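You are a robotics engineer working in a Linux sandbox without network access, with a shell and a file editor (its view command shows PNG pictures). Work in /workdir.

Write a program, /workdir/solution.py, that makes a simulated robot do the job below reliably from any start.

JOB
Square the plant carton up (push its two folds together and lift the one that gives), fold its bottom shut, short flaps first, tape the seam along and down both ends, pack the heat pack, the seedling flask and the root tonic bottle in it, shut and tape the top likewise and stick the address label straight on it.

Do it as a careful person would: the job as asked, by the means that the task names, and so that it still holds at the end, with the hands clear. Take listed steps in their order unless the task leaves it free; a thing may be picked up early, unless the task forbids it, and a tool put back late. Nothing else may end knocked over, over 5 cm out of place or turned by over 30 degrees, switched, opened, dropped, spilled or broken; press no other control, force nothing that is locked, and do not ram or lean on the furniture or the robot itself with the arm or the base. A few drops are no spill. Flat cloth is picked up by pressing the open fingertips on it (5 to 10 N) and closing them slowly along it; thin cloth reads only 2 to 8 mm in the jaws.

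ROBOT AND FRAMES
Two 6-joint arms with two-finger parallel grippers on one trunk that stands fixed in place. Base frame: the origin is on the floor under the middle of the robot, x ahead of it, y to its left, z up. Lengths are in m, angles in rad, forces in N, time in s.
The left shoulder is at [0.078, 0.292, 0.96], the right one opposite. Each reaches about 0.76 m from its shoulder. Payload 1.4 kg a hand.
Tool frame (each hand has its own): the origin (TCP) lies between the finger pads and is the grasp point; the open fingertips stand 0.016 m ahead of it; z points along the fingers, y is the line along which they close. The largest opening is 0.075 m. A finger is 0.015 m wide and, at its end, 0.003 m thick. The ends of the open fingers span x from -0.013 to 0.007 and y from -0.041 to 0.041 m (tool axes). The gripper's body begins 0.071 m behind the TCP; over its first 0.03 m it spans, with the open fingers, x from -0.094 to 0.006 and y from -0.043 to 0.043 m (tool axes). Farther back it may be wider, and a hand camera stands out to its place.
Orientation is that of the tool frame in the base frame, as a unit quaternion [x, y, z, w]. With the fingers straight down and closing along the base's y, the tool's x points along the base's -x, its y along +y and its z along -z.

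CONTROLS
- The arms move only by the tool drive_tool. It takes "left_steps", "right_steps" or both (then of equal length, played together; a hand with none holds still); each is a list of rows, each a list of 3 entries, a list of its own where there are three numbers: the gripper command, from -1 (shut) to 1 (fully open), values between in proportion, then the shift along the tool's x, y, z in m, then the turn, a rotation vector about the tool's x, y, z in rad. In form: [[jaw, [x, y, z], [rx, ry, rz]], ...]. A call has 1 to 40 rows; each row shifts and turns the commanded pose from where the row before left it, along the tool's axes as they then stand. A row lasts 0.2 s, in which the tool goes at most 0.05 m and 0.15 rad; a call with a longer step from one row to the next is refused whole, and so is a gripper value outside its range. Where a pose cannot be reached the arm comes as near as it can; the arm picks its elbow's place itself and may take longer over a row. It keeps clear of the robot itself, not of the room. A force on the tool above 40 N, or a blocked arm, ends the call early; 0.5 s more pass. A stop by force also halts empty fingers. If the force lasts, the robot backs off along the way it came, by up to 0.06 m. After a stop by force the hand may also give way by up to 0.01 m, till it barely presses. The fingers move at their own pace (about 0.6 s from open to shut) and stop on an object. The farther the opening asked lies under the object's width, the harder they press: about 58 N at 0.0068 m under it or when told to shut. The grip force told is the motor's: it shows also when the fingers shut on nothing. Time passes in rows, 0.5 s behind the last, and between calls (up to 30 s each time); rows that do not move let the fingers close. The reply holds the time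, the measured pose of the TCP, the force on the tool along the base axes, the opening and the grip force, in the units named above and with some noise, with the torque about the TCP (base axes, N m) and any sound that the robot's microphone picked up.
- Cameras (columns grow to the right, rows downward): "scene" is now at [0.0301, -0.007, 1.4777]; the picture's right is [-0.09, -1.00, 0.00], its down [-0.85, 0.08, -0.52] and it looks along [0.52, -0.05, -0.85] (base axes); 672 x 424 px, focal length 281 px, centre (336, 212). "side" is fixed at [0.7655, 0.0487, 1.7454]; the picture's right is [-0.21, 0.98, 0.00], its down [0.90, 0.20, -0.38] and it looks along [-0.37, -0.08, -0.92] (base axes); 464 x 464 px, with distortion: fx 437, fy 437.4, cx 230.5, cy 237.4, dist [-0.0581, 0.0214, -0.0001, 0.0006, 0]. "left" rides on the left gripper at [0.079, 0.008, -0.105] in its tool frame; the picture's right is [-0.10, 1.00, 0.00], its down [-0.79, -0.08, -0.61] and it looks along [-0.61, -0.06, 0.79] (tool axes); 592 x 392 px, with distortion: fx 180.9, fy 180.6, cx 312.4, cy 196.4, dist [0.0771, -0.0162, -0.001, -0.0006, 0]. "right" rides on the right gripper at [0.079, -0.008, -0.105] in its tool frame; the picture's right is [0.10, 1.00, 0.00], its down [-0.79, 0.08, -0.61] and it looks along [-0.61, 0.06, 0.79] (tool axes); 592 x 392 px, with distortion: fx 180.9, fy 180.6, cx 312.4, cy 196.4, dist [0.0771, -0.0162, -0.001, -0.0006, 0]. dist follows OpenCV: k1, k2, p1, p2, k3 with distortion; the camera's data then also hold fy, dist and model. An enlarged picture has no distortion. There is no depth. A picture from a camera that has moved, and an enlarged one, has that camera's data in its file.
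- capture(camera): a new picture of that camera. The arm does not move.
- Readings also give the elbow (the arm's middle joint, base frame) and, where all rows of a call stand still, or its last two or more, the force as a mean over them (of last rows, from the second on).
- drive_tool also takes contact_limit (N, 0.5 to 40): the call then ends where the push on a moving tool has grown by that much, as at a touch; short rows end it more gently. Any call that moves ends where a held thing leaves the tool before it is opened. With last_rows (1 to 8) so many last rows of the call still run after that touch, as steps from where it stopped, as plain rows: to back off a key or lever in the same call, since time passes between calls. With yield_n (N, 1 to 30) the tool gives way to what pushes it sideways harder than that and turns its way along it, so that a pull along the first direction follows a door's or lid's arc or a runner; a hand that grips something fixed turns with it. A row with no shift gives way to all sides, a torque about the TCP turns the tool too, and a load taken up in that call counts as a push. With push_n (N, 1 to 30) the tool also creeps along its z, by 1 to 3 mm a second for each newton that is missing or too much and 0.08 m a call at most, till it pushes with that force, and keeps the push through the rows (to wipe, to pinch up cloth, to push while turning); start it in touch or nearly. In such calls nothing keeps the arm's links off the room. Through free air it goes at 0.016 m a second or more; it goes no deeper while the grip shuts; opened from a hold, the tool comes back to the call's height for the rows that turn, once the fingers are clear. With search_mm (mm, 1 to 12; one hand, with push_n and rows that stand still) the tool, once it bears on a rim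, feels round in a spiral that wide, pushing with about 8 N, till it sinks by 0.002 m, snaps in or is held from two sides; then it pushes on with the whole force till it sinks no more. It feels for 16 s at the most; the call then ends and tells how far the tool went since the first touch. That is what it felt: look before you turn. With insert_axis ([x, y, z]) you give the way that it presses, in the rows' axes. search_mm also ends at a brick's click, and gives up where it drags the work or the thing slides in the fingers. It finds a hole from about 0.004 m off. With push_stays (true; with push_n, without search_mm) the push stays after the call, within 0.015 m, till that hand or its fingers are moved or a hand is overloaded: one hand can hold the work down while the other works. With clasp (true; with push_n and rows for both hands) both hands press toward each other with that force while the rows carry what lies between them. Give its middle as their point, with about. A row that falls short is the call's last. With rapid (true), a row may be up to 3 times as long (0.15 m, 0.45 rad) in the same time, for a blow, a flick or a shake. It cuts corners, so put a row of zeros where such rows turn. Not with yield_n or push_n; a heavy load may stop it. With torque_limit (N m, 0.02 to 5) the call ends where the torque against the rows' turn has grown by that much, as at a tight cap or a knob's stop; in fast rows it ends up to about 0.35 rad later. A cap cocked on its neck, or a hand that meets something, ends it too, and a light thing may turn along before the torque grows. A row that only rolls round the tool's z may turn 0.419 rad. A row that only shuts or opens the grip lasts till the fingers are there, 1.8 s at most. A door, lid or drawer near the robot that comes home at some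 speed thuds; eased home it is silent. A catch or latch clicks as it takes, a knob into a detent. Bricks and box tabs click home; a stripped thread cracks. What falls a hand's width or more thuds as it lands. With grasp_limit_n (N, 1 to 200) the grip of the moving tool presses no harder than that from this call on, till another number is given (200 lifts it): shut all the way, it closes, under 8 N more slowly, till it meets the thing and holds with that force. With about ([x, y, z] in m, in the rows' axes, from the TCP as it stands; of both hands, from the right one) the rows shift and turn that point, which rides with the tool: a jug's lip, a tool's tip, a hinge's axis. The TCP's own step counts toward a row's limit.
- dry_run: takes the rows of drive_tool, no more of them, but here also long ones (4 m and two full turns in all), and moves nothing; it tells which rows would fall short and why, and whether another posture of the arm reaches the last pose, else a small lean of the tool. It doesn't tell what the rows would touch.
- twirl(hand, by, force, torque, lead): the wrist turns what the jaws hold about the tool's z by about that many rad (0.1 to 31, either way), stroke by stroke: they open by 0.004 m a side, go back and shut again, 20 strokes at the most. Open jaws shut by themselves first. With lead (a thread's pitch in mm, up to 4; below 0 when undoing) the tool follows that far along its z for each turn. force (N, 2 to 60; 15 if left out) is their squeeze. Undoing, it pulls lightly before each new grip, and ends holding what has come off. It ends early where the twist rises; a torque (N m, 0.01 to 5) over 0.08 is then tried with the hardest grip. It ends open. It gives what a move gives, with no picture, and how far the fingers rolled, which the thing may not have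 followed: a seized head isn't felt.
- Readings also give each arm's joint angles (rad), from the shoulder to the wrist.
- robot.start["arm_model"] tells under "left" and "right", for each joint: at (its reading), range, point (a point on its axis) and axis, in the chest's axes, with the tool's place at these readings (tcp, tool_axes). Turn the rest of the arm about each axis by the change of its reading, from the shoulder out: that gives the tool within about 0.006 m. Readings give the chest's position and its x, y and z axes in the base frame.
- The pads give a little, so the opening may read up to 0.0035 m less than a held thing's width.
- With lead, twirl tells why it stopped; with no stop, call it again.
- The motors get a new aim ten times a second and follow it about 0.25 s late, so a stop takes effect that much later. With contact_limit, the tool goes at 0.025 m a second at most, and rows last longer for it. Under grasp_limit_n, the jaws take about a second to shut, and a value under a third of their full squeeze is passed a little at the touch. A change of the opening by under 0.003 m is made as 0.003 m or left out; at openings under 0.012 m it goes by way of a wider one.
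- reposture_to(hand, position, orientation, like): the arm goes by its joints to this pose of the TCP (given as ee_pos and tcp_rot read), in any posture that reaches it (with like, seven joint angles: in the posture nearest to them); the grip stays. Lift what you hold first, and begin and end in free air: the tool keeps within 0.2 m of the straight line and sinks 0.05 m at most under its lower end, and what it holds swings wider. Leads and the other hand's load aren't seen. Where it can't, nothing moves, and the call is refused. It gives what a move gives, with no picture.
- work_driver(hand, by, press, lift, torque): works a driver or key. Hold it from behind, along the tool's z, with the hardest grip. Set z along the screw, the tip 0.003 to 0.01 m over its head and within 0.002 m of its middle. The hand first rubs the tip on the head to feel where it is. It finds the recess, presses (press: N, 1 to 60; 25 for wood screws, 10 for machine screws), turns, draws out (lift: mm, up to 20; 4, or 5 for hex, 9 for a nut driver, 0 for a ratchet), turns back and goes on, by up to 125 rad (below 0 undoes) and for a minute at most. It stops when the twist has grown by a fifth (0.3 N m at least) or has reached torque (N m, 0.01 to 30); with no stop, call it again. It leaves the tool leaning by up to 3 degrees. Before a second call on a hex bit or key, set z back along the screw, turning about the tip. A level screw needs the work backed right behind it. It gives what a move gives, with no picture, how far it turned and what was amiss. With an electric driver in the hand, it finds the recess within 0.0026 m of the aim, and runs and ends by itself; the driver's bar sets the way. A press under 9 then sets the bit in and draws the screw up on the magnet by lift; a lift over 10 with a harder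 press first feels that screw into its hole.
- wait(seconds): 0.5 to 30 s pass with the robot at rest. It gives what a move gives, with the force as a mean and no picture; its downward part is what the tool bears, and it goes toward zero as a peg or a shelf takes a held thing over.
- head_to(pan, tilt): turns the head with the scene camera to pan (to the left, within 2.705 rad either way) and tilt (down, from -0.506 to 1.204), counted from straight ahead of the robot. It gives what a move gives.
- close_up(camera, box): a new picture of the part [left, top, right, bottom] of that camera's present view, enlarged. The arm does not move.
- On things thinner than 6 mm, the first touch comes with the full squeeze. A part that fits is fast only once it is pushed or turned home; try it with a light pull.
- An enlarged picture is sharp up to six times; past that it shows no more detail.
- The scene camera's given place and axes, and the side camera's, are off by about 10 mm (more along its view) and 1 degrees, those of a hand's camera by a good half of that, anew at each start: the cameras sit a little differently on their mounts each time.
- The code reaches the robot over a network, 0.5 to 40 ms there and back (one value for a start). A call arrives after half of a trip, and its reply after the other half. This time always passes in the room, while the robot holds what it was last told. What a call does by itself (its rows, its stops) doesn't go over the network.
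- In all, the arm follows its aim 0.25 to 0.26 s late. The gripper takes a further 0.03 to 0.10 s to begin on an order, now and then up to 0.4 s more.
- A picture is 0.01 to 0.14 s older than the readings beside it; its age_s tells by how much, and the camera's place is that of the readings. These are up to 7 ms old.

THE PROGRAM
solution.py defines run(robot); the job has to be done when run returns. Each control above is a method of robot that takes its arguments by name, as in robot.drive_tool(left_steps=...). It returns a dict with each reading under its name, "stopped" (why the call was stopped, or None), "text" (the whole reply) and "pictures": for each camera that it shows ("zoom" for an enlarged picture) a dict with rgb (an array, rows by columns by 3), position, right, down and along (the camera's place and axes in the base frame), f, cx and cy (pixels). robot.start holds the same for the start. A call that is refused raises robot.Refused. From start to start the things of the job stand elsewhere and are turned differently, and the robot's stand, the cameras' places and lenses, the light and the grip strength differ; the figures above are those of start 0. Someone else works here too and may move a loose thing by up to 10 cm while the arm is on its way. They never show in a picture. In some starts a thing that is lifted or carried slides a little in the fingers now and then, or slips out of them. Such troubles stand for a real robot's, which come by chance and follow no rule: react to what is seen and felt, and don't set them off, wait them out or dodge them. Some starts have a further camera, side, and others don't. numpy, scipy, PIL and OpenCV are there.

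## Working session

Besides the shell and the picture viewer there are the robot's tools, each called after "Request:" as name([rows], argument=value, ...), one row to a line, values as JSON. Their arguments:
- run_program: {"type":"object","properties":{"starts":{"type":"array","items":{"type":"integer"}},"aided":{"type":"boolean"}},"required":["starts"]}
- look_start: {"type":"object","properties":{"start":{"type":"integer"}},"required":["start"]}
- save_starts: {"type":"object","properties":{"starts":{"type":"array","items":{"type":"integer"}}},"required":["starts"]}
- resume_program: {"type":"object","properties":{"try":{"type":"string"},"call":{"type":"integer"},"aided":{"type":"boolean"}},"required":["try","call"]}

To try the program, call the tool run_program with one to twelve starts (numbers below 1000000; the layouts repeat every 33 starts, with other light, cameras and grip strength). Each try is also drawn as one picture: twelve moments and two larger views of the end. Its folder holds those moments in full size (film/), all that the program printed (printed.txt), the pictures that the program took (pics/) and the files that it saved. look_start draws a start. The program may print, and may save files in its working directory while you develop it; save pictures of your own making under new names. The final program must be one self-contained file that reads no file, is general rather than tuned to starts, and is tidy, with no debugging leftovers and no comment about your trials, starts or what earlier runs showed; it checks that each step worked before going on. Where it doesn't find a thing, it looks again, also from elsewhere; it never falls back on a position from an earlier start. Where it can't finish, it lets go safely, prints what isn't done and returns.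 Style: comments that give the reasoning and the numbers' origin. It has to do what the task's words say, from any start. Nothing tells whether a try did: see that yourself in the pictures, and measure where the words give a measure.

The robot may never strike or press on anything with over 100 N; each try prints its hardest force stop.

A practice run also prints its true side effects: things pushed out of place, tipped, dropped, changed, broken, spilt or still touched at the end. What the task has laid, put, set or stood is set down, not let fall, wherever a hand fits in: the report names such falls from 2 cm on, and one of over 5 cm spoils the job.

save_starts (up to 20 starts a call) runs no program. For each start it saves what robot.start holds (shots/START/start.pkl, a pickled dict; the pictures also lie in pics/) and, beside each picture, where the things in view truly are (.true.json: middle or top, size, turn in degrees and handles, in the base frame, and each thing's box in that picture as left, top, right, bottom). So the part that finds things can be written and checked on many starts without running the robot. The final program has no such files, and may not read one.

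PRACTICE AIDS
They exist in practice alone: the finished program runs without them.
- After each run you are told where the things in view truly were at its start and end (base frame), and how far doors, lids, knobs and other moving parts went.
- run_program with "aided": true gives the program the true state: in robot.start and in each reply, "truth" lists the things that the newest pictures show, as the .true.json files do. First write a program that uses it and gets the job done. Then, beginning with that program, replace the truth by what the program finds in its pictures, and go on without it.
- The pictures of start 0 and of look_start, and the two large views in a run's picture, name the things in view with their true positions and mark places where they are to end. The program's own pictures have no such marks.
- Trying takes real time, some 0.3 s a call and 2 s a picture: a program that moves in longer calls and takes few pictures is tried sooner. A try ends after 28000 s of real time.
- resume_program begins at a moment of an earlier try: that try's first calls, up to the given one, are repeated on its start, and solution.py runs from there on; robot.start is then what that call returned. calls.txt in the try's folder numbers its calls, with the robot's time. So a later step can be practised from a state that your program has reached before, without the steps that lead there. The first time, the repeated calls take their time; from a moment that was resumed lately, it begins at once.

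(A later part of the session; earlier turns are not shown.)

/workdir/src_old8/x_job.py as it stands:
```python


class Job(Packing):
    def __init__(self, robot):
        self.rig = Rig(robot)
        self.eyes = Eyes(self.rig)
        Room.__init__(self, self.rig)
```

Request:
run_program(starts=[368,373], aided=true)

```text
start 368: the program ran to its end; ended at 293 s after 237 calls; force stops 0; side effects: mo carton back bottom is still touched; picture: runs/182_start368/film.png
truly, at the start (base frame, m): plant carton middle [0.412, 0.149, 0.742], turned -71.0 degrees; heat pack middle [0.619, 0.342, 0.751], turned 127.0 degrees; plant carton inside top [0.365, 0.132, 0.818], turned -71.0 degrees; seedling flask middle [0.362, 0.359, 0.779], turned 118.0 degrees; root tonic bottle middle [0.492, 0.364, 0.781], turned 79.0 degrees; address label middle [0.459, -0.228, 0.815], turned -71.0 degrees; plant carton back bottom flap middle [0.373, -0.024, 0.751], turned to 0.0 degrees (shut 90.0, open 0.0); plant carton front bottom flap middle [0.324, 0.117, 0.742], turned to 0.0 degrees (shut 90.0, open 0.0); plant carton left bottom flap middle [0.316, 0.152, 0.748], turned to 0.0 degrees (shut 90.0, open 0.0); plant carton back wall middle [0.462, 0.007, 0.751], turned to 178.0 degrees (shut 90.0, open 0.0); plant carton left wall middle [0.4, 0.182, 0.748], turned to 2.0 degrees (shut 90.0, open 0.0); plant carton left top flap middle [0.485, 0.211, 0.748], turned to 0.0 degrees (shut 90.0, open 0.0); label feeder middle [0.484, -0.22, 0.777], turned -71.0 degrees; plant carton front top flap middle [0.501, 0.18, 0.742], turned to 0.0 degrees (shut 90.0, open 0.0); plant carton back top flap middle [0.55, 0.038, 0.751], turned to 0.0 degrees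 (shut 90.0, open 0.0); green tape gun middle [0.549, 0.476, 0.769], turned 1.0 degrees
truly, at the end (base frame, m): plant carton middle [0.501, 0.172, 0.744], turned -86.0 degrees; heat pack middle [0.597, 0.44, 0.751], turned 121.0 degrees; plant carton inside top [0.451, 0.169, 0.82], turned -86.0 degrees; seedling flask middle [0.457, 0.494, 0.779], turned 142.0 degrees; root tonic bottle middle [0.375, 0.494, 0.781], turned 119.0 degrees; address label middle [0.459, -0.228, 0.815], turned -71.0 degrees; plant carton back bottom flap middle [0.419, 0.015, 0.753], turned to 3.0 degrees (shut 90.0, open 0.0); plant carton front bottom flap middle [0.407, 0.165, 0.743], turned to 0.2 degrees (shut 90.0, open 0.0); plant carton left bottom flap middle [0.409, 0.2, 0.749], turned to 0.2 degrees (shut 90.0, open 0.0); plant carton back wall middle [0.512, 0.022, 0.755], turned to 178.0 degrees (shut 90.0, open 0.0); plant carton left wall middle [0.498, 0.207, 0.75], turned to 2.0 degrees (shut 90.0, open 0.0); plant carton back top flap middle [0.606, 0.029, 0.755], turned to 0.0 degrees (shut 90.0, open 0.0); plant carton front top flap middle [0.595, 0.179, 0.744], turned to 0.0 degrees (shut 90.0, open 0.0); plant carton left top flap middle [0.588, 0.214, 0.75], turned to 0.0 degrees (shut 90.0, open 0.0); label feeder middle [0.484, -0.22, 0.777], turned -71.0 degrees; parts block middle [0.408, -0.72, 0.748], turned -90.0 degrees
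truly, parts that move: plant carton back bottom flap turns from 90 (shut) to 0 (open) degrees: 0 at the start, 0 to 3 on the way, 3 at the end; plant carton front bottom flap turns from 90 (shut) to 0 (open) degrees: 0 at the start, 0 to 0.2 on the way, 0.2 at the end; plant carton left bottom flap turns from 90 (shut) to 0 (open) degrees: 0 at the start, 0 to 0.4 on the way, 0.2 at the end; plant carton back wall turns from 90 (shut) to 0 (open) degrees: 178 at the start, 178 to 178 on the way, 178 at the end; plant carton left wall turns from 90 (shut) to 0 (open) degrees: 2 at the start, 2 to 2 on the way, 2 at the end; plant carton left top flap turns from 90 (shut) to 0 (open) degrees: 0 at the start, 0 to 0 on the way, 0 at the end; plant carton front top flap turns from 90 (shut) to 0 (open) degrees: 0 at the start, 0 to 0 on the way, 0 at the end; plant carton back top flap turns from 90 (shut) to 0 (open) degrees: 0 at the start, 0 to 0 on the way, 0 at the end
EXC RuntimeError: enough

start 373: the program ran to its end; ended at 260 s after 217 calls; force stops 0; side effects: mo carton back bottom is still touched; picture: runs/182_start373/film.png
truly, at the start (base frame, m): heat pack middle [0.618, 0.335, 0.751], turned -30.0 degrees; plant carton inside top [0.417, 0.129, 0.818], turned -89.0 degrees; seedling flask middle [0.364, 0.305, 0.779], turned 88.0 degrees; root tonic bottle middle [0.471, 0.365, 0.781], turned -93.0 degrees; address label middle [0.493, -0.239, 0.815], turned -84.0 degrees; plant carton back bottom flap middle [0.376, -0.022, 0.751], turned to 0.0 degrees (shut 90.0, open 0.0); plant carton left bottom flap middle [0.376, 0.163, 0.748], turned to 0.0 degrees (shut 90.0, open 0.0); plant carton front bottom flap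 middle [0.373, 0.128, 0.742], turned to 0.0 degrees (shut 90.0, open 0.0); plant carton left wall middle [0.466, 0.165, 0.748], turned to 2.0 degrees (shut 90.0, open 0.0); plant carton back wall middle [0.47, -0.02, 0.751], turned to 178.0 degrees (shut 90.0, open 0.0); plant carton left top flap middle [0.556, 0.167, 0.748], turned to 0.0 degrees (shut 90.0, open 0.0); plant carton back top flap middle [0.564, -0.018, 0.751], turned to 0.0 degrees (shut 90.0, open 0.0); plant carton front top flap middle [0.561, 0.132, 0.742], turned to 0.0 degrees (shut 90.0, open 0.0); label feeder middle [0.519, -0.236, 0.777], turned -84.0 degrees; green tape gun middle [0.531, 0.478, 0.769], turned 0.0 degrees
truly, at the end (base frame, m): plant carton middle [0.508, 0.154, 0.744], turned -90.0 degrees; heat pack middle [0.556, 0.49, 0.751], turned 23.0 degrees; plant carton inside top [0.458, 0.155, 0.82], turned -90.0 degrees; seedling flask middle [0.335, 0.45, 0.779], turned 119.0 degrees; root tonic bottle middle [0.396, 0.491, 0.781], turned -65.0 degrees; address label middle [0.493, -0.239, 0.815], turned -84.0 degrees; plant carton back bottom flap middle [0.415, 0.004, 0.753], turned to 3.4 degrees (shut 90.0, open 0.0); plant carton front bottom flap middle [0.414, 0.154, 0.743], turned to 0.1 degrees (shut 90.0, open 0.0); plant carton right bottom flap middle [0.419, -0.031, 0.747], turned to -2.8 degrees (shut 90.0, open 0.0); plant carton left bottom flap middle [0.418, 0.189, 0.749], turned to 0.3 degrees (shut 90.0, open 0.0); plant carton back wall middle [0.508, 0.005, 0.755], turned to 178.0 degrees (shut 90.0, open 0.0); plant carton left wall middle [0.508, 0.189, 0.75], turned to 2.0 degrees (shut 90.0, open 0.0); plant carton back top flap middle [0.602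, 0.005, 0.755], turned to 0.0 degrees (shut 90.0, open 0.0); plant carton front top flap middle [0.602, 0.155, 0.744], turned to 0.0 degrees (shut 90.0, open 0.0); plant carton left top flap middle [0.598, 0.19, 0.75], turned to 0.0 degrees (shut 90.0, open 0.0); label feeder middle [0.519, -0.236, 0.777], turned -84.0 degrees
truly, parts that move: plant carton back bottom flap turns from 90 (shut) to 0 (open) degrees: 0 at the start, -2.7 to 3.4 on the way, 3.4 at the end; plant carton left bottom flap turns from 90 (shut) to 0 (open) degrees: 0 at the start, 0 to 0.4 on the way, 0.3 at the end; plant carton front bottom flap turns from 90 (shut) to 0 (open) degrees: 0 at the start, 0 to 0.1 on the way, 0.1 at the end; plant carton left wall turns from 90 (shut) to 0 (open) degrees: 2 at the start, 2 to 2 on the way, 2 at the end; plant carton back wall turns from 90 (shut) to 0 (open) degrees: 178 at the start, 178 to 178 on the way, 178 at the end; plant carton left top flap turns from 90 (shut) to 0 (open) degrees: 0 at the start, 0 to 0 on the way, 0 at the end; plant carton back top flap turns from 90 (shut) to 0 (open) degrees: 0 at the start, 0 to 0 on the way, 0 at the end; plant carton front top flap turns from 90 (shut) to 0 (open) degrees: 0 at the start, 0 to 0 on the way, 0 at the end
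EXC RuntimeError: enough
```

```bash
cd /workdir && cp final_v5.py solution.py; for s in 368 373; do echo == $s; sed -n '1,/===== 0/p' runs/182_start$s/log.txt | grep -i "cal\|T " | tail -4 | cut -c1-220; sed -n '/===== 2/,$p' runs/182_start$s/log.txt | grep -v "^   I\|^  File\|^    \|slide flat\|behind" | cut -c1-170 | head -24; done
```

```text
== 368
[49] fallen? heat pack [0.615  0.3087] score 0.35 share 0.20
[51] search heat pack [0.6174 0.3455] [0.25, 0.29, 0.99]
   T  None None None {}
   I heat pack [0.619, 0.342, 0.751] y127 t0; flask [0.362, 0.359, 0.779] y118 t0; bottle [0.492, 0.364, 0.781] y79 t0; label [0.459, -0.228, 0.815] y-71 t0; gun [0.456, 0.457, 0.769] y1 t0;
===== 2 square the carton up
[194] flat [0.4349 0.0798 0.3408] [0.505  0.0998 0.05  ]
[197] carton False [0.4374 0.0792 0.7461] 2.0 [34694] fill 0.996 off 0.0036
[207] flat [0.504  0.0989 0.0796] [0.505  0.1014 0.05  ]
[210] carton False [0.509  0.0996 0.7461] 2.0 [52225] fill 0.995 off 0.0079
[222] at edge [-0.1365 -0.0017  0.0065]
[223] entered [-0.1255 -0.0017  0.0084]
[226] hooked [-0.1092 -0.0015  0.0538]
   T  [0.501, 0.172, 0.742] -86.0 0 {'Kb': 0.5, 'Kt': 0.0, 'bw': 178.0, 'Fb': 0.0, 'Ft': 0.0, 'Lb': 0.4, 'Lt': 0.0, 'lw': 2.0}
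[232] in [-0.1227  0.0001  0.0115]
[237] pinned depth -0.0012 z 0.0001 (np.float64(0.004048201013243727), np.float64(0.002927011771856007))
   T  [0.501, 0.172, 0.744] -86.0 1 {'Kb': 3.0, 'Kt': 0.0, 'bw': 178.0, 'Fb': 0.2, 'Ft': 0.0, 'Lb': 0.2, 'Lt': 0.0, 'lw': 2.0}
[237] MISHAP the fingertips did not get into the carton
Traceback (most recent call last):
<run_path>.Mishap: the fingertips did not get into the carton

During handling of the above exception, another exception occurred:

Traceback (most recent call last):
RuntimeError: enough

== 373
[49] fallen? heat pack [0.6094 0.3206] score 0.46 share 0.65
[51] search heat pack [0.6155 0.3319] [0.0, 0.33, 1.0]
   T  [0.467, 0.13, 0.742] -89.0 0 {}
   I heat pack [0.618, 0.335, 0.751] y-30 t0; flask [0.364, 0.305, 0.779] y88 t0; bottle [0.471, 0.365, 0.781] y-93 t0; label [0.493, -0.239, 0.815] y-84 t0; gun [0.437, 0.462, 0.769] y0 t0;
===== 2 square the carton up
[173] flat [0.4633 0.0519 0.0189] [0.505  0.0794 0.05  ]
[176] carton False [0.4658 0.0532 0.7461] 2.0 [46769] fill 0.993 off 0.0025
[186] flat [0.5021 0.0756 0.0064] [0.505  0.0806 0.05  ]
[189] carton False [0.499  0.0775 0.7461] 2.0 [48706] fill 0.994 off 0.0041
[201] at edge [-0.1374 -0.0003  0.0061]
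[202] entered [-0.1292 -0.0003  0.0059]
[205] hooked [-0.1065 -0.0058  0.0565]
   T  [0.507, 0.154, 0.742] -90.0 0 {'Kb': -1.2, 'Kt': -0.0, 'bw': 178.0, 'Fb': 0.0, 'Ft': 0.0, 'Lb': 0.4, 'Lt': -0.0, 'lw': 2.0, 'Rb': -0.1}
[212] in [-0.1274  0.0012  0.0094]
[217] pinned depth -0.0067 z -0.0010 (np.float64(0.004584929033078947), np.float64(0.0008647652368568435))
   T  [0.508, 0.154, 0.744] -90.0 1 {'Kb': 3.4, 'Kt': 0.0, 'bw': 178.0, 'Fb': 0.1, 'Ft': 0.0, 'Lb': 0.3, 'Lt': 0.0, 'lw': 2.0, 'Rb': -2.8}
[217] MISHAP the fingertips did not get into the carton
Traceback (most recent call last):
<run_path>.Mishap: the fingertips did not get into the carton

During handling of the above exception, another exception occurred:

Traceback (most recent call last):
RuntimeError: enough
```

```bash
cd /workdir && sed -n '1,22p;75,190p' src/h_square.py
```

```text
# ------------------------------------------------------------ squaring it up

FLAT_ANGLE = rad(2)
ENTRY_X = 0.374         # from here on the left wrist clears the platform with the fingers as low as 33 degrees
OVERBEND = rad(137)     # as far as the walls go
TIP_MIDDLE = vec(0.002, 0, TIP)
OUTER_TIP = vec(0.002, -MAX_OPENING / 2, TIP)       # the tip of the right hand's right finger
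UPPER_EDGE = vec(0.002, 0.003, TIP)                 # of the shut fingertips
LOWER_EDGE = vec(0.002, -0.003, TIP)
PIN = 18
SET_TIME = 6            # s that a crease is held bent, for it takes its set slowly
LEANS = np.radians((35, 27, 20, 12))                # the more the lifting finger leans, the less it needs friction


def rest_angle(bent):
    """Where the walls come to rest after they were bent this far."""
    return bent - rad(44) - rad(11) * math.cos(bent - rad(44))


def lifting_pose(C, angle, lean, pitch, off=0.0, x=-0.11):
        self.check_carton()
        self.rig.move_both(*(path[0] for path in holds.values()), step=0.02)
        self.rig.move_both(*(arm.aim for arm in arms), pushes=(-7 * UP, -7 * UP))
        drags = [2 * unit((path[-1] - path[0])[:3, 3]) - 7 * UP for path in holds.values()]
        self.rig.play({arm: path[1:] for arm, path in holds.items()}, {arm: [drag] * (len(way) - 1) for arm, drag in zip(arms, drags)})
        behind = [np.clip((arm.aim - arm.read())[:3, 3], -0.015, 0.015) * (1, 1, 0) for arm in arms]
        note("behind", behind)
        self.rig.move_both(*(shifted(arm.aim, d) for arm, d in zip(arms, behind)), step=0.005, pushes=drags)
        self.rig.move_both(*(path[-1] for path in holds.values()))
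        self.rig.move_both(*(shifted(arm.aim, 0.06 * UP) for arm in arms))
        self.set_carton(lying(way[-1], FLAT_ANGLE))

    def lay_flat_carton(self):
        for slides_left in (3, 2, 1, 0):
            self.park()
            now = see_flat(self.eyes)[0]
            if now is None:
                raise Mishap("the flat carton is not to be seen")
            self.set_carton(lying(flat_pose(*now), FLAT_ANGLE))
            goal = self.flat_goal(now)
            note("flat", now, goal)
            if not slides_left or np.all(np.abs(goal - now) < (0.006, 0.015, 0.08)):
                return
            self.slide_flat(goal)

    def plan_lift(self, C, beside):
        """The right hand's lean and pitch with most room at the fold, of those that keep off the left arm; and that room."""
        right, best = self.rig.right, (-1.0, None)
        for lift in [(lean, pitch) for lean in LEANS for pitch in (0.2, 0.4, 0.6)]:
            room = min(0.008, self.gap(right, lifting_pose(C, 0.0, *lift, 0.012), ("table", "carton", "arm"), MAX_OPENING))
            if room > best[0] and all(balls_gap(self.balls(right, lifting_pose(C, rad(a), *lift), MAX_OPENING), beside) > 0.002
                                      for a in (0, 15, 30, 50, 90, 135)):
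                best = (room, lift)
        return best

    def entry_axes(self, C):
        """The left hand's axes, as low as may be, that leave both hands room to work."""
        left, best = self.rig.left, (-0.005, None)
        for pitch, heading in ((p, h) for p in np.radians(np.arange(32, 60, 2)) for h in (-0.2, -0.1, 0.0, 0.1, 0.2)):
            R = rot(UP, heading) @ rot(EY, pitch) @ frame(EX, UP)
            T = tip_pose(apply(C, (-FLAT_HALF[0] - 0.006, 0, 0.005)), R, UPPER_EDGE)
            if self.gap(left, T, ("table", "carton", "arm"), 0.0) > 0.008:
                room = self.plan_lift(C, self.balls(left, shifted(T, 0.02 * C[:3, 0]), 0.0))[0]
                if room > best[0] + 0.004:
                    best = (room, R)
                if room > 0.004:
                    break
        if best[1] is None:
            raise Mishap("the hands find no room at the flat carton")
        return best[1]

    def pin_lower_layer(self, R):
        """Slip the left fingertips in between the two layers and press the lower one on the table.

        Without that the stiff creases keep the carton flat, and it would rise as one with the lifted fold.
        The tips grip too well to wedge their way in. So they first hook the upper flap and bend it up as
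        far as it goes, by 20 degrees, of which it keeps 7: a gap that they pass freely.
        """
        left, right = self.rig.arms
        C, nearer = self.carton.as_flat(), 0.0      # than it looks, the edge is to the left hand's readings
        X = C[:3, 0]
        left.jaw, right.jaw = SHUT, OPEN
        left.push_at, right.push_at = UPPER_EDGE, TIP_MIDDLE

        def tips(depth, z):
            return tip_pose(apply(C, (depth - nearer - FLAT_HALF[0], 0, z)), R, UPPER_EDGE)

        steady = max((tip_pose(apply(C, (0.0, -0.02, FLAT_TOP)), rot(UP, heading) @ rot(EY, -lean) @ frame(-UP, EY))
                      for heading in (1.3, 1.1, 0.9) for lean in (0.55, 0.7)),
                     key=lambda T: min(right.margin(shifted(T, 0.05 * UP)), 0.15))
        self.travel(left, tips(-0.006, 0.05))
        self.travel(right, shifted(steady, 0.05 * UP))
        self.check_carton()
        right.move(steady, step=0.02)
        right.move(steady, push=-17 * UP - 3 * X)
        for _ in range(3):
            for z, step in ((0.012, 0.015), (0.0055, 0.003)):
                left.move(tips(-0.006, z), step=step)
                left.settle(0.0007)
            note("at edge", apply(inv(C) @ left.read(), UPPER_EDGE))
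            if apply(inv(C) @ left.read(), UPPER_EDGE)[2] < 0.0078:
                break
            nearer += 0.005         # the tips stand on the flap
            left.restart()
            left.move(tips(-0.001, 0.025), tips(-0.006, 0.025))
        left.move(tips(0.003, 0.0055), step=0.002, push=3 * X)
        note("entered", apply(inv(C) @ left.read(), UPPER_EDGE))
        left.move(tips(0.005, 0.012), step=0.003, push=4 * X + 3.5 * UP)
        for z in (0.04, 0.044, 0.048, 0.052):
            left.move(tips(0.011, z), step=0.003, push=left.push)
            if apply(left.read(), UPPER_EDGE)[2] > TABLE + 0.034:
                break
        self.rig.call("wait", seconds=3)
        note("hooked", apply(inv(C) @ left.read(), UPPER_EDGE))
        if DEBUG: DEBUG("hooked")
        left.move(tips(-0.004, 0.03), step=0.004)
        left.move(tips(-0.006, 0.013), step=0.005)
        left.settle(0.001)
        left.move(tips(0.006, 0.012), tips(0.017, 0.011), step=0.003)
        note("in", apply(inv(C) @ left.read(), UPPER_EDGE))
        left.push_at = LOWER_EDGE
        left.move(tips(0.015, 0.008), step=0.001, push=-PIN * UP + X)
        right.move(right.aim)
        right.move_by(0.05 * UP)
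        self.park(right)
        view = self.eyes.close(corners(C, FLAT_HALF), margin=0.1)
        seen = flat_pose(*fit_flat(view, vec(*C[:2, 3], yaw_of(C)), ~covered(view, self.hiding(), 0.015)))
        self.set_carton(lying(seen, FLAT_ANGLE))
        x, _, z = apply(inv(seen) @ left.read(), LOWER_EDGE)
        note("pinned depth %.4f z %.4f" % (x + nearer + FLAT_HALF[0], z), apart(C, seen))
        if DEBUG: DEBUG("pinned")
        if x + nearer + FLAT_HALF[0] < 0.001 or z > 0.004:      # pressed hard, the tips read 6 mm lower than they are
            raise Mishap("the fingertips did not get into the carton")

    def open_carton(self):
        """Lift the right fold, pressing it toward the left one, and bend the walls up."""
```

```bash
cd /workdir; ls; cat src/h_square.py
```

```text
__pycache__
dg
ed.py
ends
ends2
exp
final
final_v1.py
final_v2.py
final_v3.py
final_v4.py
final_v5.py
last
layouts.pkl
lg
lv
md
mj
mk
mockparts.py
mockrun
mont
peek.py
pics
rc
runs
seq.py
shots
solution.py
src
src_old10
src_old11
src_old12
src_old13
src_old14
src_old15
src_old16
src_old17
src_old18
src_old19
src_old20
src_old21
src_old22
src_old23
src_old24
src_old25
src_old8
src_old9
start0
tg
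tl
tools.py



# ------------------------------------------------------------ squaring it up

FLAT_ANGLE = rad(2)
ENTRY_X = 0.374         # from here on the left wrist clears the platform with the fingers as low as 33 degrees
OVERBEND = rad(137)     # as far as the walls go
TIP_MIDDLE = vec(0.002, 0, TIP)
OUTER_TIP = vec(0.002, -MAX_OPENING / 2, TIP)       # the tip of the right hand's right finger
UPPER_EDGE = vec(0.002, 0.003, TIP)                 # of the shut fingertips
LOWER_EDGE = vec(0.002, -0.003, TIP)
PIN = 18
SET_TIME = 6            # s that a crease is held bent, for it takes its set slowly
LEANS = np.radians((35, 27, 20, 12))                # the more the lifting finger leans, the less it needs friction


def rest_angle(bent):
    """Where the walls come to rest after they were bent this far."""
    return bent - rad(44) - rad(11) * math.cos(bent - rad(44))


def lifting_pose(C, angle, lean, pitch, off=0.0, x=-0.11):
    """The right hand with its outer finger against the right fold, as the right wall stands at this angle.

    The fold rests on the pad at first, the tip just under it; later the tip bears on the wall's face.
    """
    s = min(1.0, angle / rad(50))
    reach = 0.148 + off - (0.005 * math.tan(lean)) * (1 - s) - 0.008 * s
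    lean += s * (LEANS[0] - lean)
    point = (x, -0.035 - reach * math.cos(angle) - 0.003 * math.sin(angle), 0.002 + reach * math.sin(angle) * (1 - 0.2 * (1 - s)))
    return tip_pose(apply(C, point), C[:3, :3] @ rot(EY, -pitch + s * (pitch - 0.2)) @ rot(EX, lean) @ frame(-UP, EY), OUTER_TIP)


class Squaring(Turning):
    """The steps that turn the flat carton into a square tube."""

    def flat_goal(self, now):
        """Where the flat carton leaves room for both hands, with a free way there."""
        others = [t for name, t in self.things.items() if name not in ("carton", *ITEMS)]
        prints = [t.shell([0], 8) for name, t in self.things.items() if name in ("feeder", "gun")]
        far = max(self.table_edge + 0.395, corners(flat_pose(*now), FLAT_HALF)[:, 0].max())
        hand = hand_balls(MAX_OPENING)

        def gaps(place):
            return vec(*(Thing(flat_pose(*place), (*FLAT_HALF, 1.0)).gap(balls) for balls in prints))

        need = np.minimum(gaps(now), 0.012)

        def cost(goal):
            way = np.array([gaps(now + s * (goal - now)) for s in (0.25, 0.5, 0.75, 1.0)])
            C = flat_pose(*goal)
            room = clearance(placed_balls(lifting_pose(C, 0.0, LEANS[-1], 0.6, 0.012), hand), others)
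            return -(0.08 * abs(goal[2] - 0.05) + 0.05 * np.linalg.norm(goal[:2] - now[:2]) + 0.1 * abs(goal[1])
                     + 5 * max(0, ENTRY_X - (goal[0] - FLAT_HALF[0] * math.cos(goal[2])))
                     + 5 * max(0, corners(C, FLAT_HALF)[:, 0].max() - far) + 0.3 * max(0, goal[0] - 0.515)
                     + 5 * np.maximum(need - way.min(0), 0).sum() + 2 * max(0, 0.01 - room) + 0.3 * max(0, 0.035 - room))

        steps = [(0.02, 0, 0), (0, 0.02, 0), (0, 0, 0.1), (0, 0.02, 0.1), (0, 0.02, -0.1), (0.02, 0, 0.1), (0.02, 0, -0.1)]
        return max((climb(cost, (max(now[0], 0.505), now[1], yaw), steps, 4) for yaw in (0.05, now[2])), key=lambda r: r[1])[0]

    def slide_flat(self, goal):
        """Both hands press their shut fingertips on the flat carton and draw it along."""
        now, arms = self.carton.as_flat(), self.rig.arms
        way = [now] + line(now, flat_pose(*goal), 0.012, 0.05)
        spots = ([vec(-0.07, 0.135, FLAT_TOP - 0.003)], [vec(-0.07, y, FLAT_TOP) for y in (-0.025, -0.08)])
        options = {arm: [[tip_pose(apply(C, spot), rot(UP, -heading * SIDE[arm.hand]) @ rot(EY, -lean) @ frame(-UP, EY)) for C in way]
                         for lean in (0.4, 0.55, 0.7) for heading in (0.55, 0.8, 0.3) for spot in own] for arm, own in zip(arms, spots)}
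        *chosen, _ = self.best_ways({arm: [[shifted(path[0], 0.06 * UP), path[0], path[-1]] for path in paths] for arm, paths in options.items()},
                                       [lying(C, 0.0) for C in (now, now, way[-1])], dict.fromkeys(arms, 0.0), 0.008)
        note("slide flat", chosen, _)
        holds = {arm: options[arm][i] for arm, i in zip(arms, chosen)}
        for arm, path in holds.items():
            arm.jaw, arm.push_at = SHUT, TIP_MIDDLE
            self.travel(arm, shifted(path[0], 0.06 * UP))
        self.check_carton()
        self.rig.move_both(*(path[0] for path in holds.values()), step=0.02)
        self.rig.move_both(*(arm.aim for arm in arms), pushes=(-7 * UP, -7 * UP))
        drags = [2 * unit((path[-1] - path[0])[:3, 3]) - 7 * UP for path in holds.values()]
        self.rig.play({arm: path[1:] for arm, path in holds.items()}, {arm: [drag] * (len(way) - 1) for arm, drag in zip(arms, drags)})
        behind = [np.clip((arm.aim - arm.read())[:3, 3], -0.015, 0.015) * (1, 1, 0) for arm in arms]
        note("behind", behind)
        self.rig.move_both(*(shifted(arm.aim, d) for arm, d in zip(arms, behind)), step=0.005, pushes=drags)
        self.rig.move_both(*(path[-1] for path in holds.values()))
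        self.rig.move_both(*(shifted(arm.aim, 0.06 * UP) for arm in arms))
        self.set_carton(lying(way[-1], FLAT_ANGLE))

    def lay_flat_carton(self):
        for slides_left in (3, 2, 1, 0):
            self.park()
            now = see_flat(self.eyes)[0]
            if now is None:
                raise Mishap("the flat carton is not to be seen")
            self.set_carton(lying(flat_pose(*now), FLAT_ANGLE))
            goal = self.flat_goal(now)
            note("flat", now, goal)
            if not slides_left or np.all(np.abs(goal - now) < (0.006, 0.015, 0.08)):
                return
            self.slide_flat(goal)

    def plan_lift(self, C, beside):
        """The right hand's lean and pitch with most room at the fold, of those that keep off the left arm; and that room."""
        right, best = self.rig.right, (-1.0, None)
        for lift in [(lean, pitch) for lean in LEANS for pitch in (0.2, 0.4, 0.6)]:
            room = min(0.008, self.gap(right, lifting_pose(C, 0.0, *lift, 0.012), ("table", "carton", "arm"), MAX_OPENING))
            if room > best[0] and all(balls_gap(self.balls(right, lifting_pose(C, rad(a), *lift), MAX_OPENING), beside) > 0.002
                                      for a in (0, 15, 30, 50, 90, 135)):
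                best = (room, lift)
        return best

    def entry_axes(self, C):
        """The left hand's axes, as low as may be, that leave both hands room to work."""
        left, best = self.rig.left, (-0.005, None)
        for pitch, heading in ((p, h) for p in np.radians(np.arange(32, 60, 2)) for h in (-0.2, -0.1, 0.0, 0.1, 0.2)):
            R = rot(UP, heading) @ rot(EY, pitch) @ frame(EX, UP)
            T = tip_pose(apply(C, (-FLAT_HALF[0] - 0.006, 0, 0.005)), R, UPPER_EDGE)
            if self.gap(left, T, ("table", "carton", "arm"), 0.0) > 0.008:
                room = self.plan_lift(C, self.balls(left, shifted(T, 0.02 * C[:3, 0]), 0.0))[0]
                if room > best[0] + 0.004:
                    best = (room, R)
                if room > 0.004:
                    break
        if best[1] is None:
            raise Mishap("the hands find no room at the flat carton")
        return best[1]

    def pin_lower_layer(self, R):
        """Slip the left fingertips in between the two layers and press the lower one on the table.

        Without that the stiff creases keep the carton flat, and it would rise as one with the lifted fold.
        The tips grip too well to wedge their way in. So they first hook the upper flap and bend it up as
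        far as it goes, by 20 degrees, of which it keeps 7: a gap that they pass freely.
        """
        left, right = self.rig.arms
        C, nearer = self.carton.as_flat(), 0.0      # than it looks, the edge is to the left hand's readings
        X = C[:3, 0]
        left.jaw, right.jaw = SHUT, OPEN
        left.push_at, right.push_at = UPPER_EDGE, TIP_MIDDLE

        def tips(depth, z):
            return tip_pose(apply(C, (depth - nearer - FLAT_HALF[0], 0, z)), R, UPPER_EDGE)

        steady = max((tip_pose(apply(C, (0.0, -0.02, FLAT_TOP)), rot(UP, heading) @ rot(EY, -lean) @ frame(-UP, EY))
                      for heading in (1.3, 1.1, 0.9) for lean in (0.55, 0.7)),
                     key=lambda T: min(right.margin(shifted(T, 0.05 * UP)), 0.15))
        self.travel(left, tips(-0.006, 0.05))
        self.travel(right, shifted(steady, 0.05 * UP))
        self.check_carton()
        right.move(steady, step=0.02)
        right.move(steady, push=-17 * UP - 3 * X)
        for _ in range(3):
            for z, step in ((0.012, 0.015), (0.0055, 0.003)):
                left.move(tips(-0.006, z), step=step)
                left.settle(0.0007)
            note("at edge", apply(inv(C) @ left.read(), UPPER_EDGE))
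            if apply(inv(C) @ left.read(), UPPER_EDGE)[2] < 0.0078:
                break
            nearer += 0.005         # the tips stand on the flap
            left.restart()
            left.move(tips(-0.001, 0.025), tips(-0.006, 0.025))
        left.move(tips(0.003, 0.0055), step=0.002, push=3 * X)
        note("entered", apply(inv(C) @ left.read(), UPPER_EDGE))
        left.move(tips(0.005, 0.012), step=0.003, push=4 * X + 3.5 * UP)
        for z in (0.04, 0.044, 0.048, 0.052):
            left.move(tips(0.011, z), step=0.003, push=left.push)
            if apply(left.read(), UPPER_EDGE)[2] > TABLE + 0.034:
                break
        self.rig.call("wait", seconds=3)
        note("hooked", apply(inv(C) @ left.read(), UPPER_EDGE))
        if DEBUG: DEBUG("hooked")
        left.move(tips(-0.004, 0.03), step=0.004)
        left.move(tips(-0.006, 0.013), step=0.005)
        left.settle(0.001)
        left.move(tips(0.006, 0.012), tips(0.017, 0.011), step=0.003)
        note("in", apply(inv(C) @ left.read(), UPPER_EDGE))
        left.push_at = LOWER_EDGE
        left.move(tips(0.015, 0.008), step=0.001, push=-PIN * UP + X)
        right.move(right.aim)
        right.move_by(0.05 * UP)
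        self.park(right)
        view = self.eyes.close(corners(C, FLAT_HALF), margin=0.1)
        seen = flat_pose(*fit_flat(view, vec(*C[:2, 3], yaw_of(C)), ~covered(view, self.hiding(), 0.015)))
        self.set_carton(lying(seen, FLAT_ANGLE))
        x, _, z = apply(inv(seen) @ left.read(), LOWER_EDGE)
        note("pinned depth %.4f z %.4f" % (x + nearer + FLAT_HALF[0], z), apart(C, seen))
        if DEBUG: DEBUG("pinned")
        if x + nearer + FLAT_HALF[0] < 0.001 or z > 0.004:      # pressed hard, the tips read 6 mm lower than they are
            raise Mishap("the fingertips did not get into the carton")

    def open_carton(self):
        """Lift the right fold, pressing it toward the left one, and bend the walls up."""
        (left, right), C = self.rig.arms, self.carton.as_flat()
        room, lift = self.plan_lift(C, self.balls(left))
        note("lift", room, lift)
        if room < -0.005:
            raise Mishap("the right hand finds no room at the fold")
        right.push_at = OUTER_TIP
        beside = lifting_pose(C, 0.0, *lift, 0.01)
        self.travel(right, shifted(beside, 0.09 * UP))
        right.move(shifted(beside, 0.01 * UP))
        right.settle()
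        right.move(beside, step=0.004)
        right.move(lifting_pose(C, 0.0, *lift), step=0.003, push=6 * C[:3, 1])
        self.bend_walls(C, lift, 0.0, rad(97))

    def bend_walls(self, C, lift, start, end):
        """Turn the right wall from start to end, follow it back as it springs, and take both hands off."""
        (left, right), Y = self.rig.arms, C[:3, 1]
        angles = np.linspace(start, end, math.ceil((end - start) / rad(3)) + 1)[1:]
        # The creases yield at about 3 N across the wall; a squeeze keeps the fold from slipping off the pad.
        self.rig.play({right: [lifting_pose(C, a, *lift) for a in angles]},
                      {right: [3 * (UP * math.cos(a) + Y * math.sin(a)) + 6 * Y * max(0, math.cos(a)) ** 4 for a in angles]})
        self.rig.call("wait", seconds=SET_TIME)
        if DEBUG: DEBUG("bent")
        rest = rest_angle(end)
        right.move(*(lifting_pose(C, a, *lift) for a in np.linspace(end, rest + rad(5), 11)))
        right.move(shifted(right.aim, -0.04 * Y), shifted(right.aim, -0.06 * Y + 0.05 * UP), step=0.015)
        left.move(left.aim)
        out = -FLAT_HALF[0] - 0.008 - apply(inv(C) @ left.aim, LOWER_EDGE)[0]
        left.move(shifted(left.aim, 0.012 * UP), shifted(left.aim, 0.03 * UP + out * C[:3, 0]), step=0.015)
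        self.set_carton(lying(C, rest), lying(C, max(start, FLAT_ANGLE)))

    def plan_overbend(self, carton):
        """The room counts that for the next step too, which saves a push."""
        (left, right), C, angles = self.rig.arms, carton.as_flat(), np.linspace(carton.angle, OVERBEND, 4)
        pins = [tip_pose(apply(C, (x, y, BOARD)), rot(UP, heading) @ rot(EY, pitch) @ frame(EX, UP), LOWER_EDGE)
                for x in (-0.10, -0.11) for y in (0.07, 0.09, 0.11) for pitch in np.radians((34, 42, 50)) for heading in (0, -0.3, 0.3)]
        lifts = [(lean, pitch, 0.0, x) for x in (-0.01, -0.04, -0.08) for lean in LEANS[:2] for pitch in (0.2, 0.5)]
        i, k, room = self.best_ways({left: [[T] * 4 for T in pins], right: [[lifting_pose(C, a, *lift) for a in angles] for lift in lifts]},
                                    [lying(C, a) for a in angles], {left: 0.0, right: MAX_OPENING}, 0.012)
        note("overbend", carton.T[:2, 3], i, k, room)
        if room > 0.002:        # it cannot exceed the board's thickness
            room = self.plan_turn(0, self.spot(FOLDING_SPOT), lying(C, math.pi / 2))[0]
        items = np.vstack([self.things[name].shell() for name in ITEMS])
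        room = min(room, *(lying(C, a).gaps(items).min() - 0.008 for a in np.linspace(math.pi / 2, OVERBEND, 6)))
        return room, pins[i], lifts[k]

    def overbend(self):
        """Pin the floor of the half-open tube and bend the walls on past square, as far as they spring back."""
        _, pin, lift = self.with_room(self.plan_overbend)
        (left, right), C, angle = self.rig.arms, self.carton.as_flat(), self.carton.angle
        X, Y = C[:3, 0], C[:3, 1]
        left.jaw, right.jaw, left.push_at, right.push_at = SHUT, OPEN, LOWER_EDGE, OUTER_TIP
        beside = shifted(lifting_pose(C, angle, *lift), -0.02 * Y)
        self.travel(right, shifted(beside, 0.04 * UP - 0.02 * Y))
        self.travel(left, shifted(pin, 0.035 * UP - 0.04 * X))
        left.move(shifted(pin, 0.014 * UP - 0.03 * X), shifted(pin, 0.014 * UP), pin, step=0.015)
        left.move(left.aim, push=-14 * UP)
        right.move(beside, step=0.015)
        self.bend_walls(C, lift, angle, OVERBEND)

    def square_up(self):
        for _ in range(5):
            if self.carton.angle > rad(25):
                break
            self.lay_flat_carton()
            self.pin_lower_layer(self.entry_axes(self.carton.as_flat()))
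            self.open_carton()
            self.park(self.rig.right, self.rig.left)
            self.see_carton(shear=True)
        else:
            raise Mishap("the carton does not open")
        for _ in range(5):
            self.overbend()
            self.park(self.rig.right, self.rig.left)
            self.see_carton(shear=True)
            if self.carton.angle > rad(86):
                return
        raise Mishap("the carton does not stay square")
```

```bash
cd /workdir; grep -n "def give_up" -A48 src/x_job.py; cat exp/sq.py
```

```text
86:    def give_up(self):
87-        """Leave the place as tidy as may be, with the hands clear."""
88-        try:
89-            self.let_go()
90-            if self.gun_home is not None and not self.gun_is_home():
91-                if clearance(shape_of("gun", self.gun_home).shell(), [self.things[name] for name in ITEMS if name in self.things]) > 0:
92-                    self.carry_gun(self.gun_home)
93-            self.park()
94-        except (Mishap, self.rig.robot.Refused) as error:
95-            print("Could not tidy up, as %s." % error)
96-
97-    def gun_is_ready(self):
98-        G = self.places["gun"]
99-        return G[1, 3] > self.bench_edge and self.rig.left.margin(G @ WORK_GRIP) > 0.02
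100-
101-    def gun_is_home(self):
102-        d, a = apart(self.places["gun"], self.gun_home)
103-        return d < 0.025 and a < rad(12)
104-
105-    def make_room(self):
106-        flat = self.carton.as_flat()
107-        y = self.flat_goal(vec(*flat[:2, 3], yaw_of(flat)))[1]
108-        note("room", y, self.bench_edge - y)
109-        self.free_up_to = min(y + FLAT_HALF[1] + 0.125, self.bench_edge - 0.16)
110-        if not self.clear_table(self.free_up_to):
111-            self.lay_flat_carton()
112-            if not self.clear_table(self.free_up_to):
113-                raise Mishap("an item cannot be reached")
114-
115-    def stand_bottom_up(self):
116-        if self.carton.angle < rad(80):
117-            self.square_up()
118-        self.turn_carton(0, FOLDING_SPOT)
119-
120-    def tip_on_end(self):
121-        self.bring_carton(FOLDING_SPOT, 0.0, 0.03, rad(7))
122-        self.turn_carton(1, TIPPING_SPOT)
123-
124-    def tape(self):
125-        if not self.gun_is_ready():
126-            self.carry_gun(self.crosswise())
127-        self.bring_carton(self.taping_spot(), TAPING_HEADING, 0.014, rad(4))
128-        self.take_gun(WORK_GRIP)
129-        self.raise_gun()
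130-        self.tape_seam()
131-        self.lay_gun(*self.taken)
132-
133-    def closing(self, end, name):
134-        def folded(flap):
_k=[0]
def main(w):
    global DEBUG
    def D(tag):
        if tag in('hooked','pinned'): tt(w)
        if tag=='mishap':
            _k[0]+=1
            if _k[0]>=MAXM: raise RuntimeError('enough')
    DEBUG=D
    if not hasattr(w,'next'):
        w.prepare();w.next=0;tt(w)
    steps=w.steps()
    while w.next<3:
        log('=====',w.next,steps[w.next][0])
        _k[0]=0 if w.next==2 else -9
        w.do(*steps[w.next][1:]);w.next+=1
        ckpt(w,str(w.next))
MAXM=1
```

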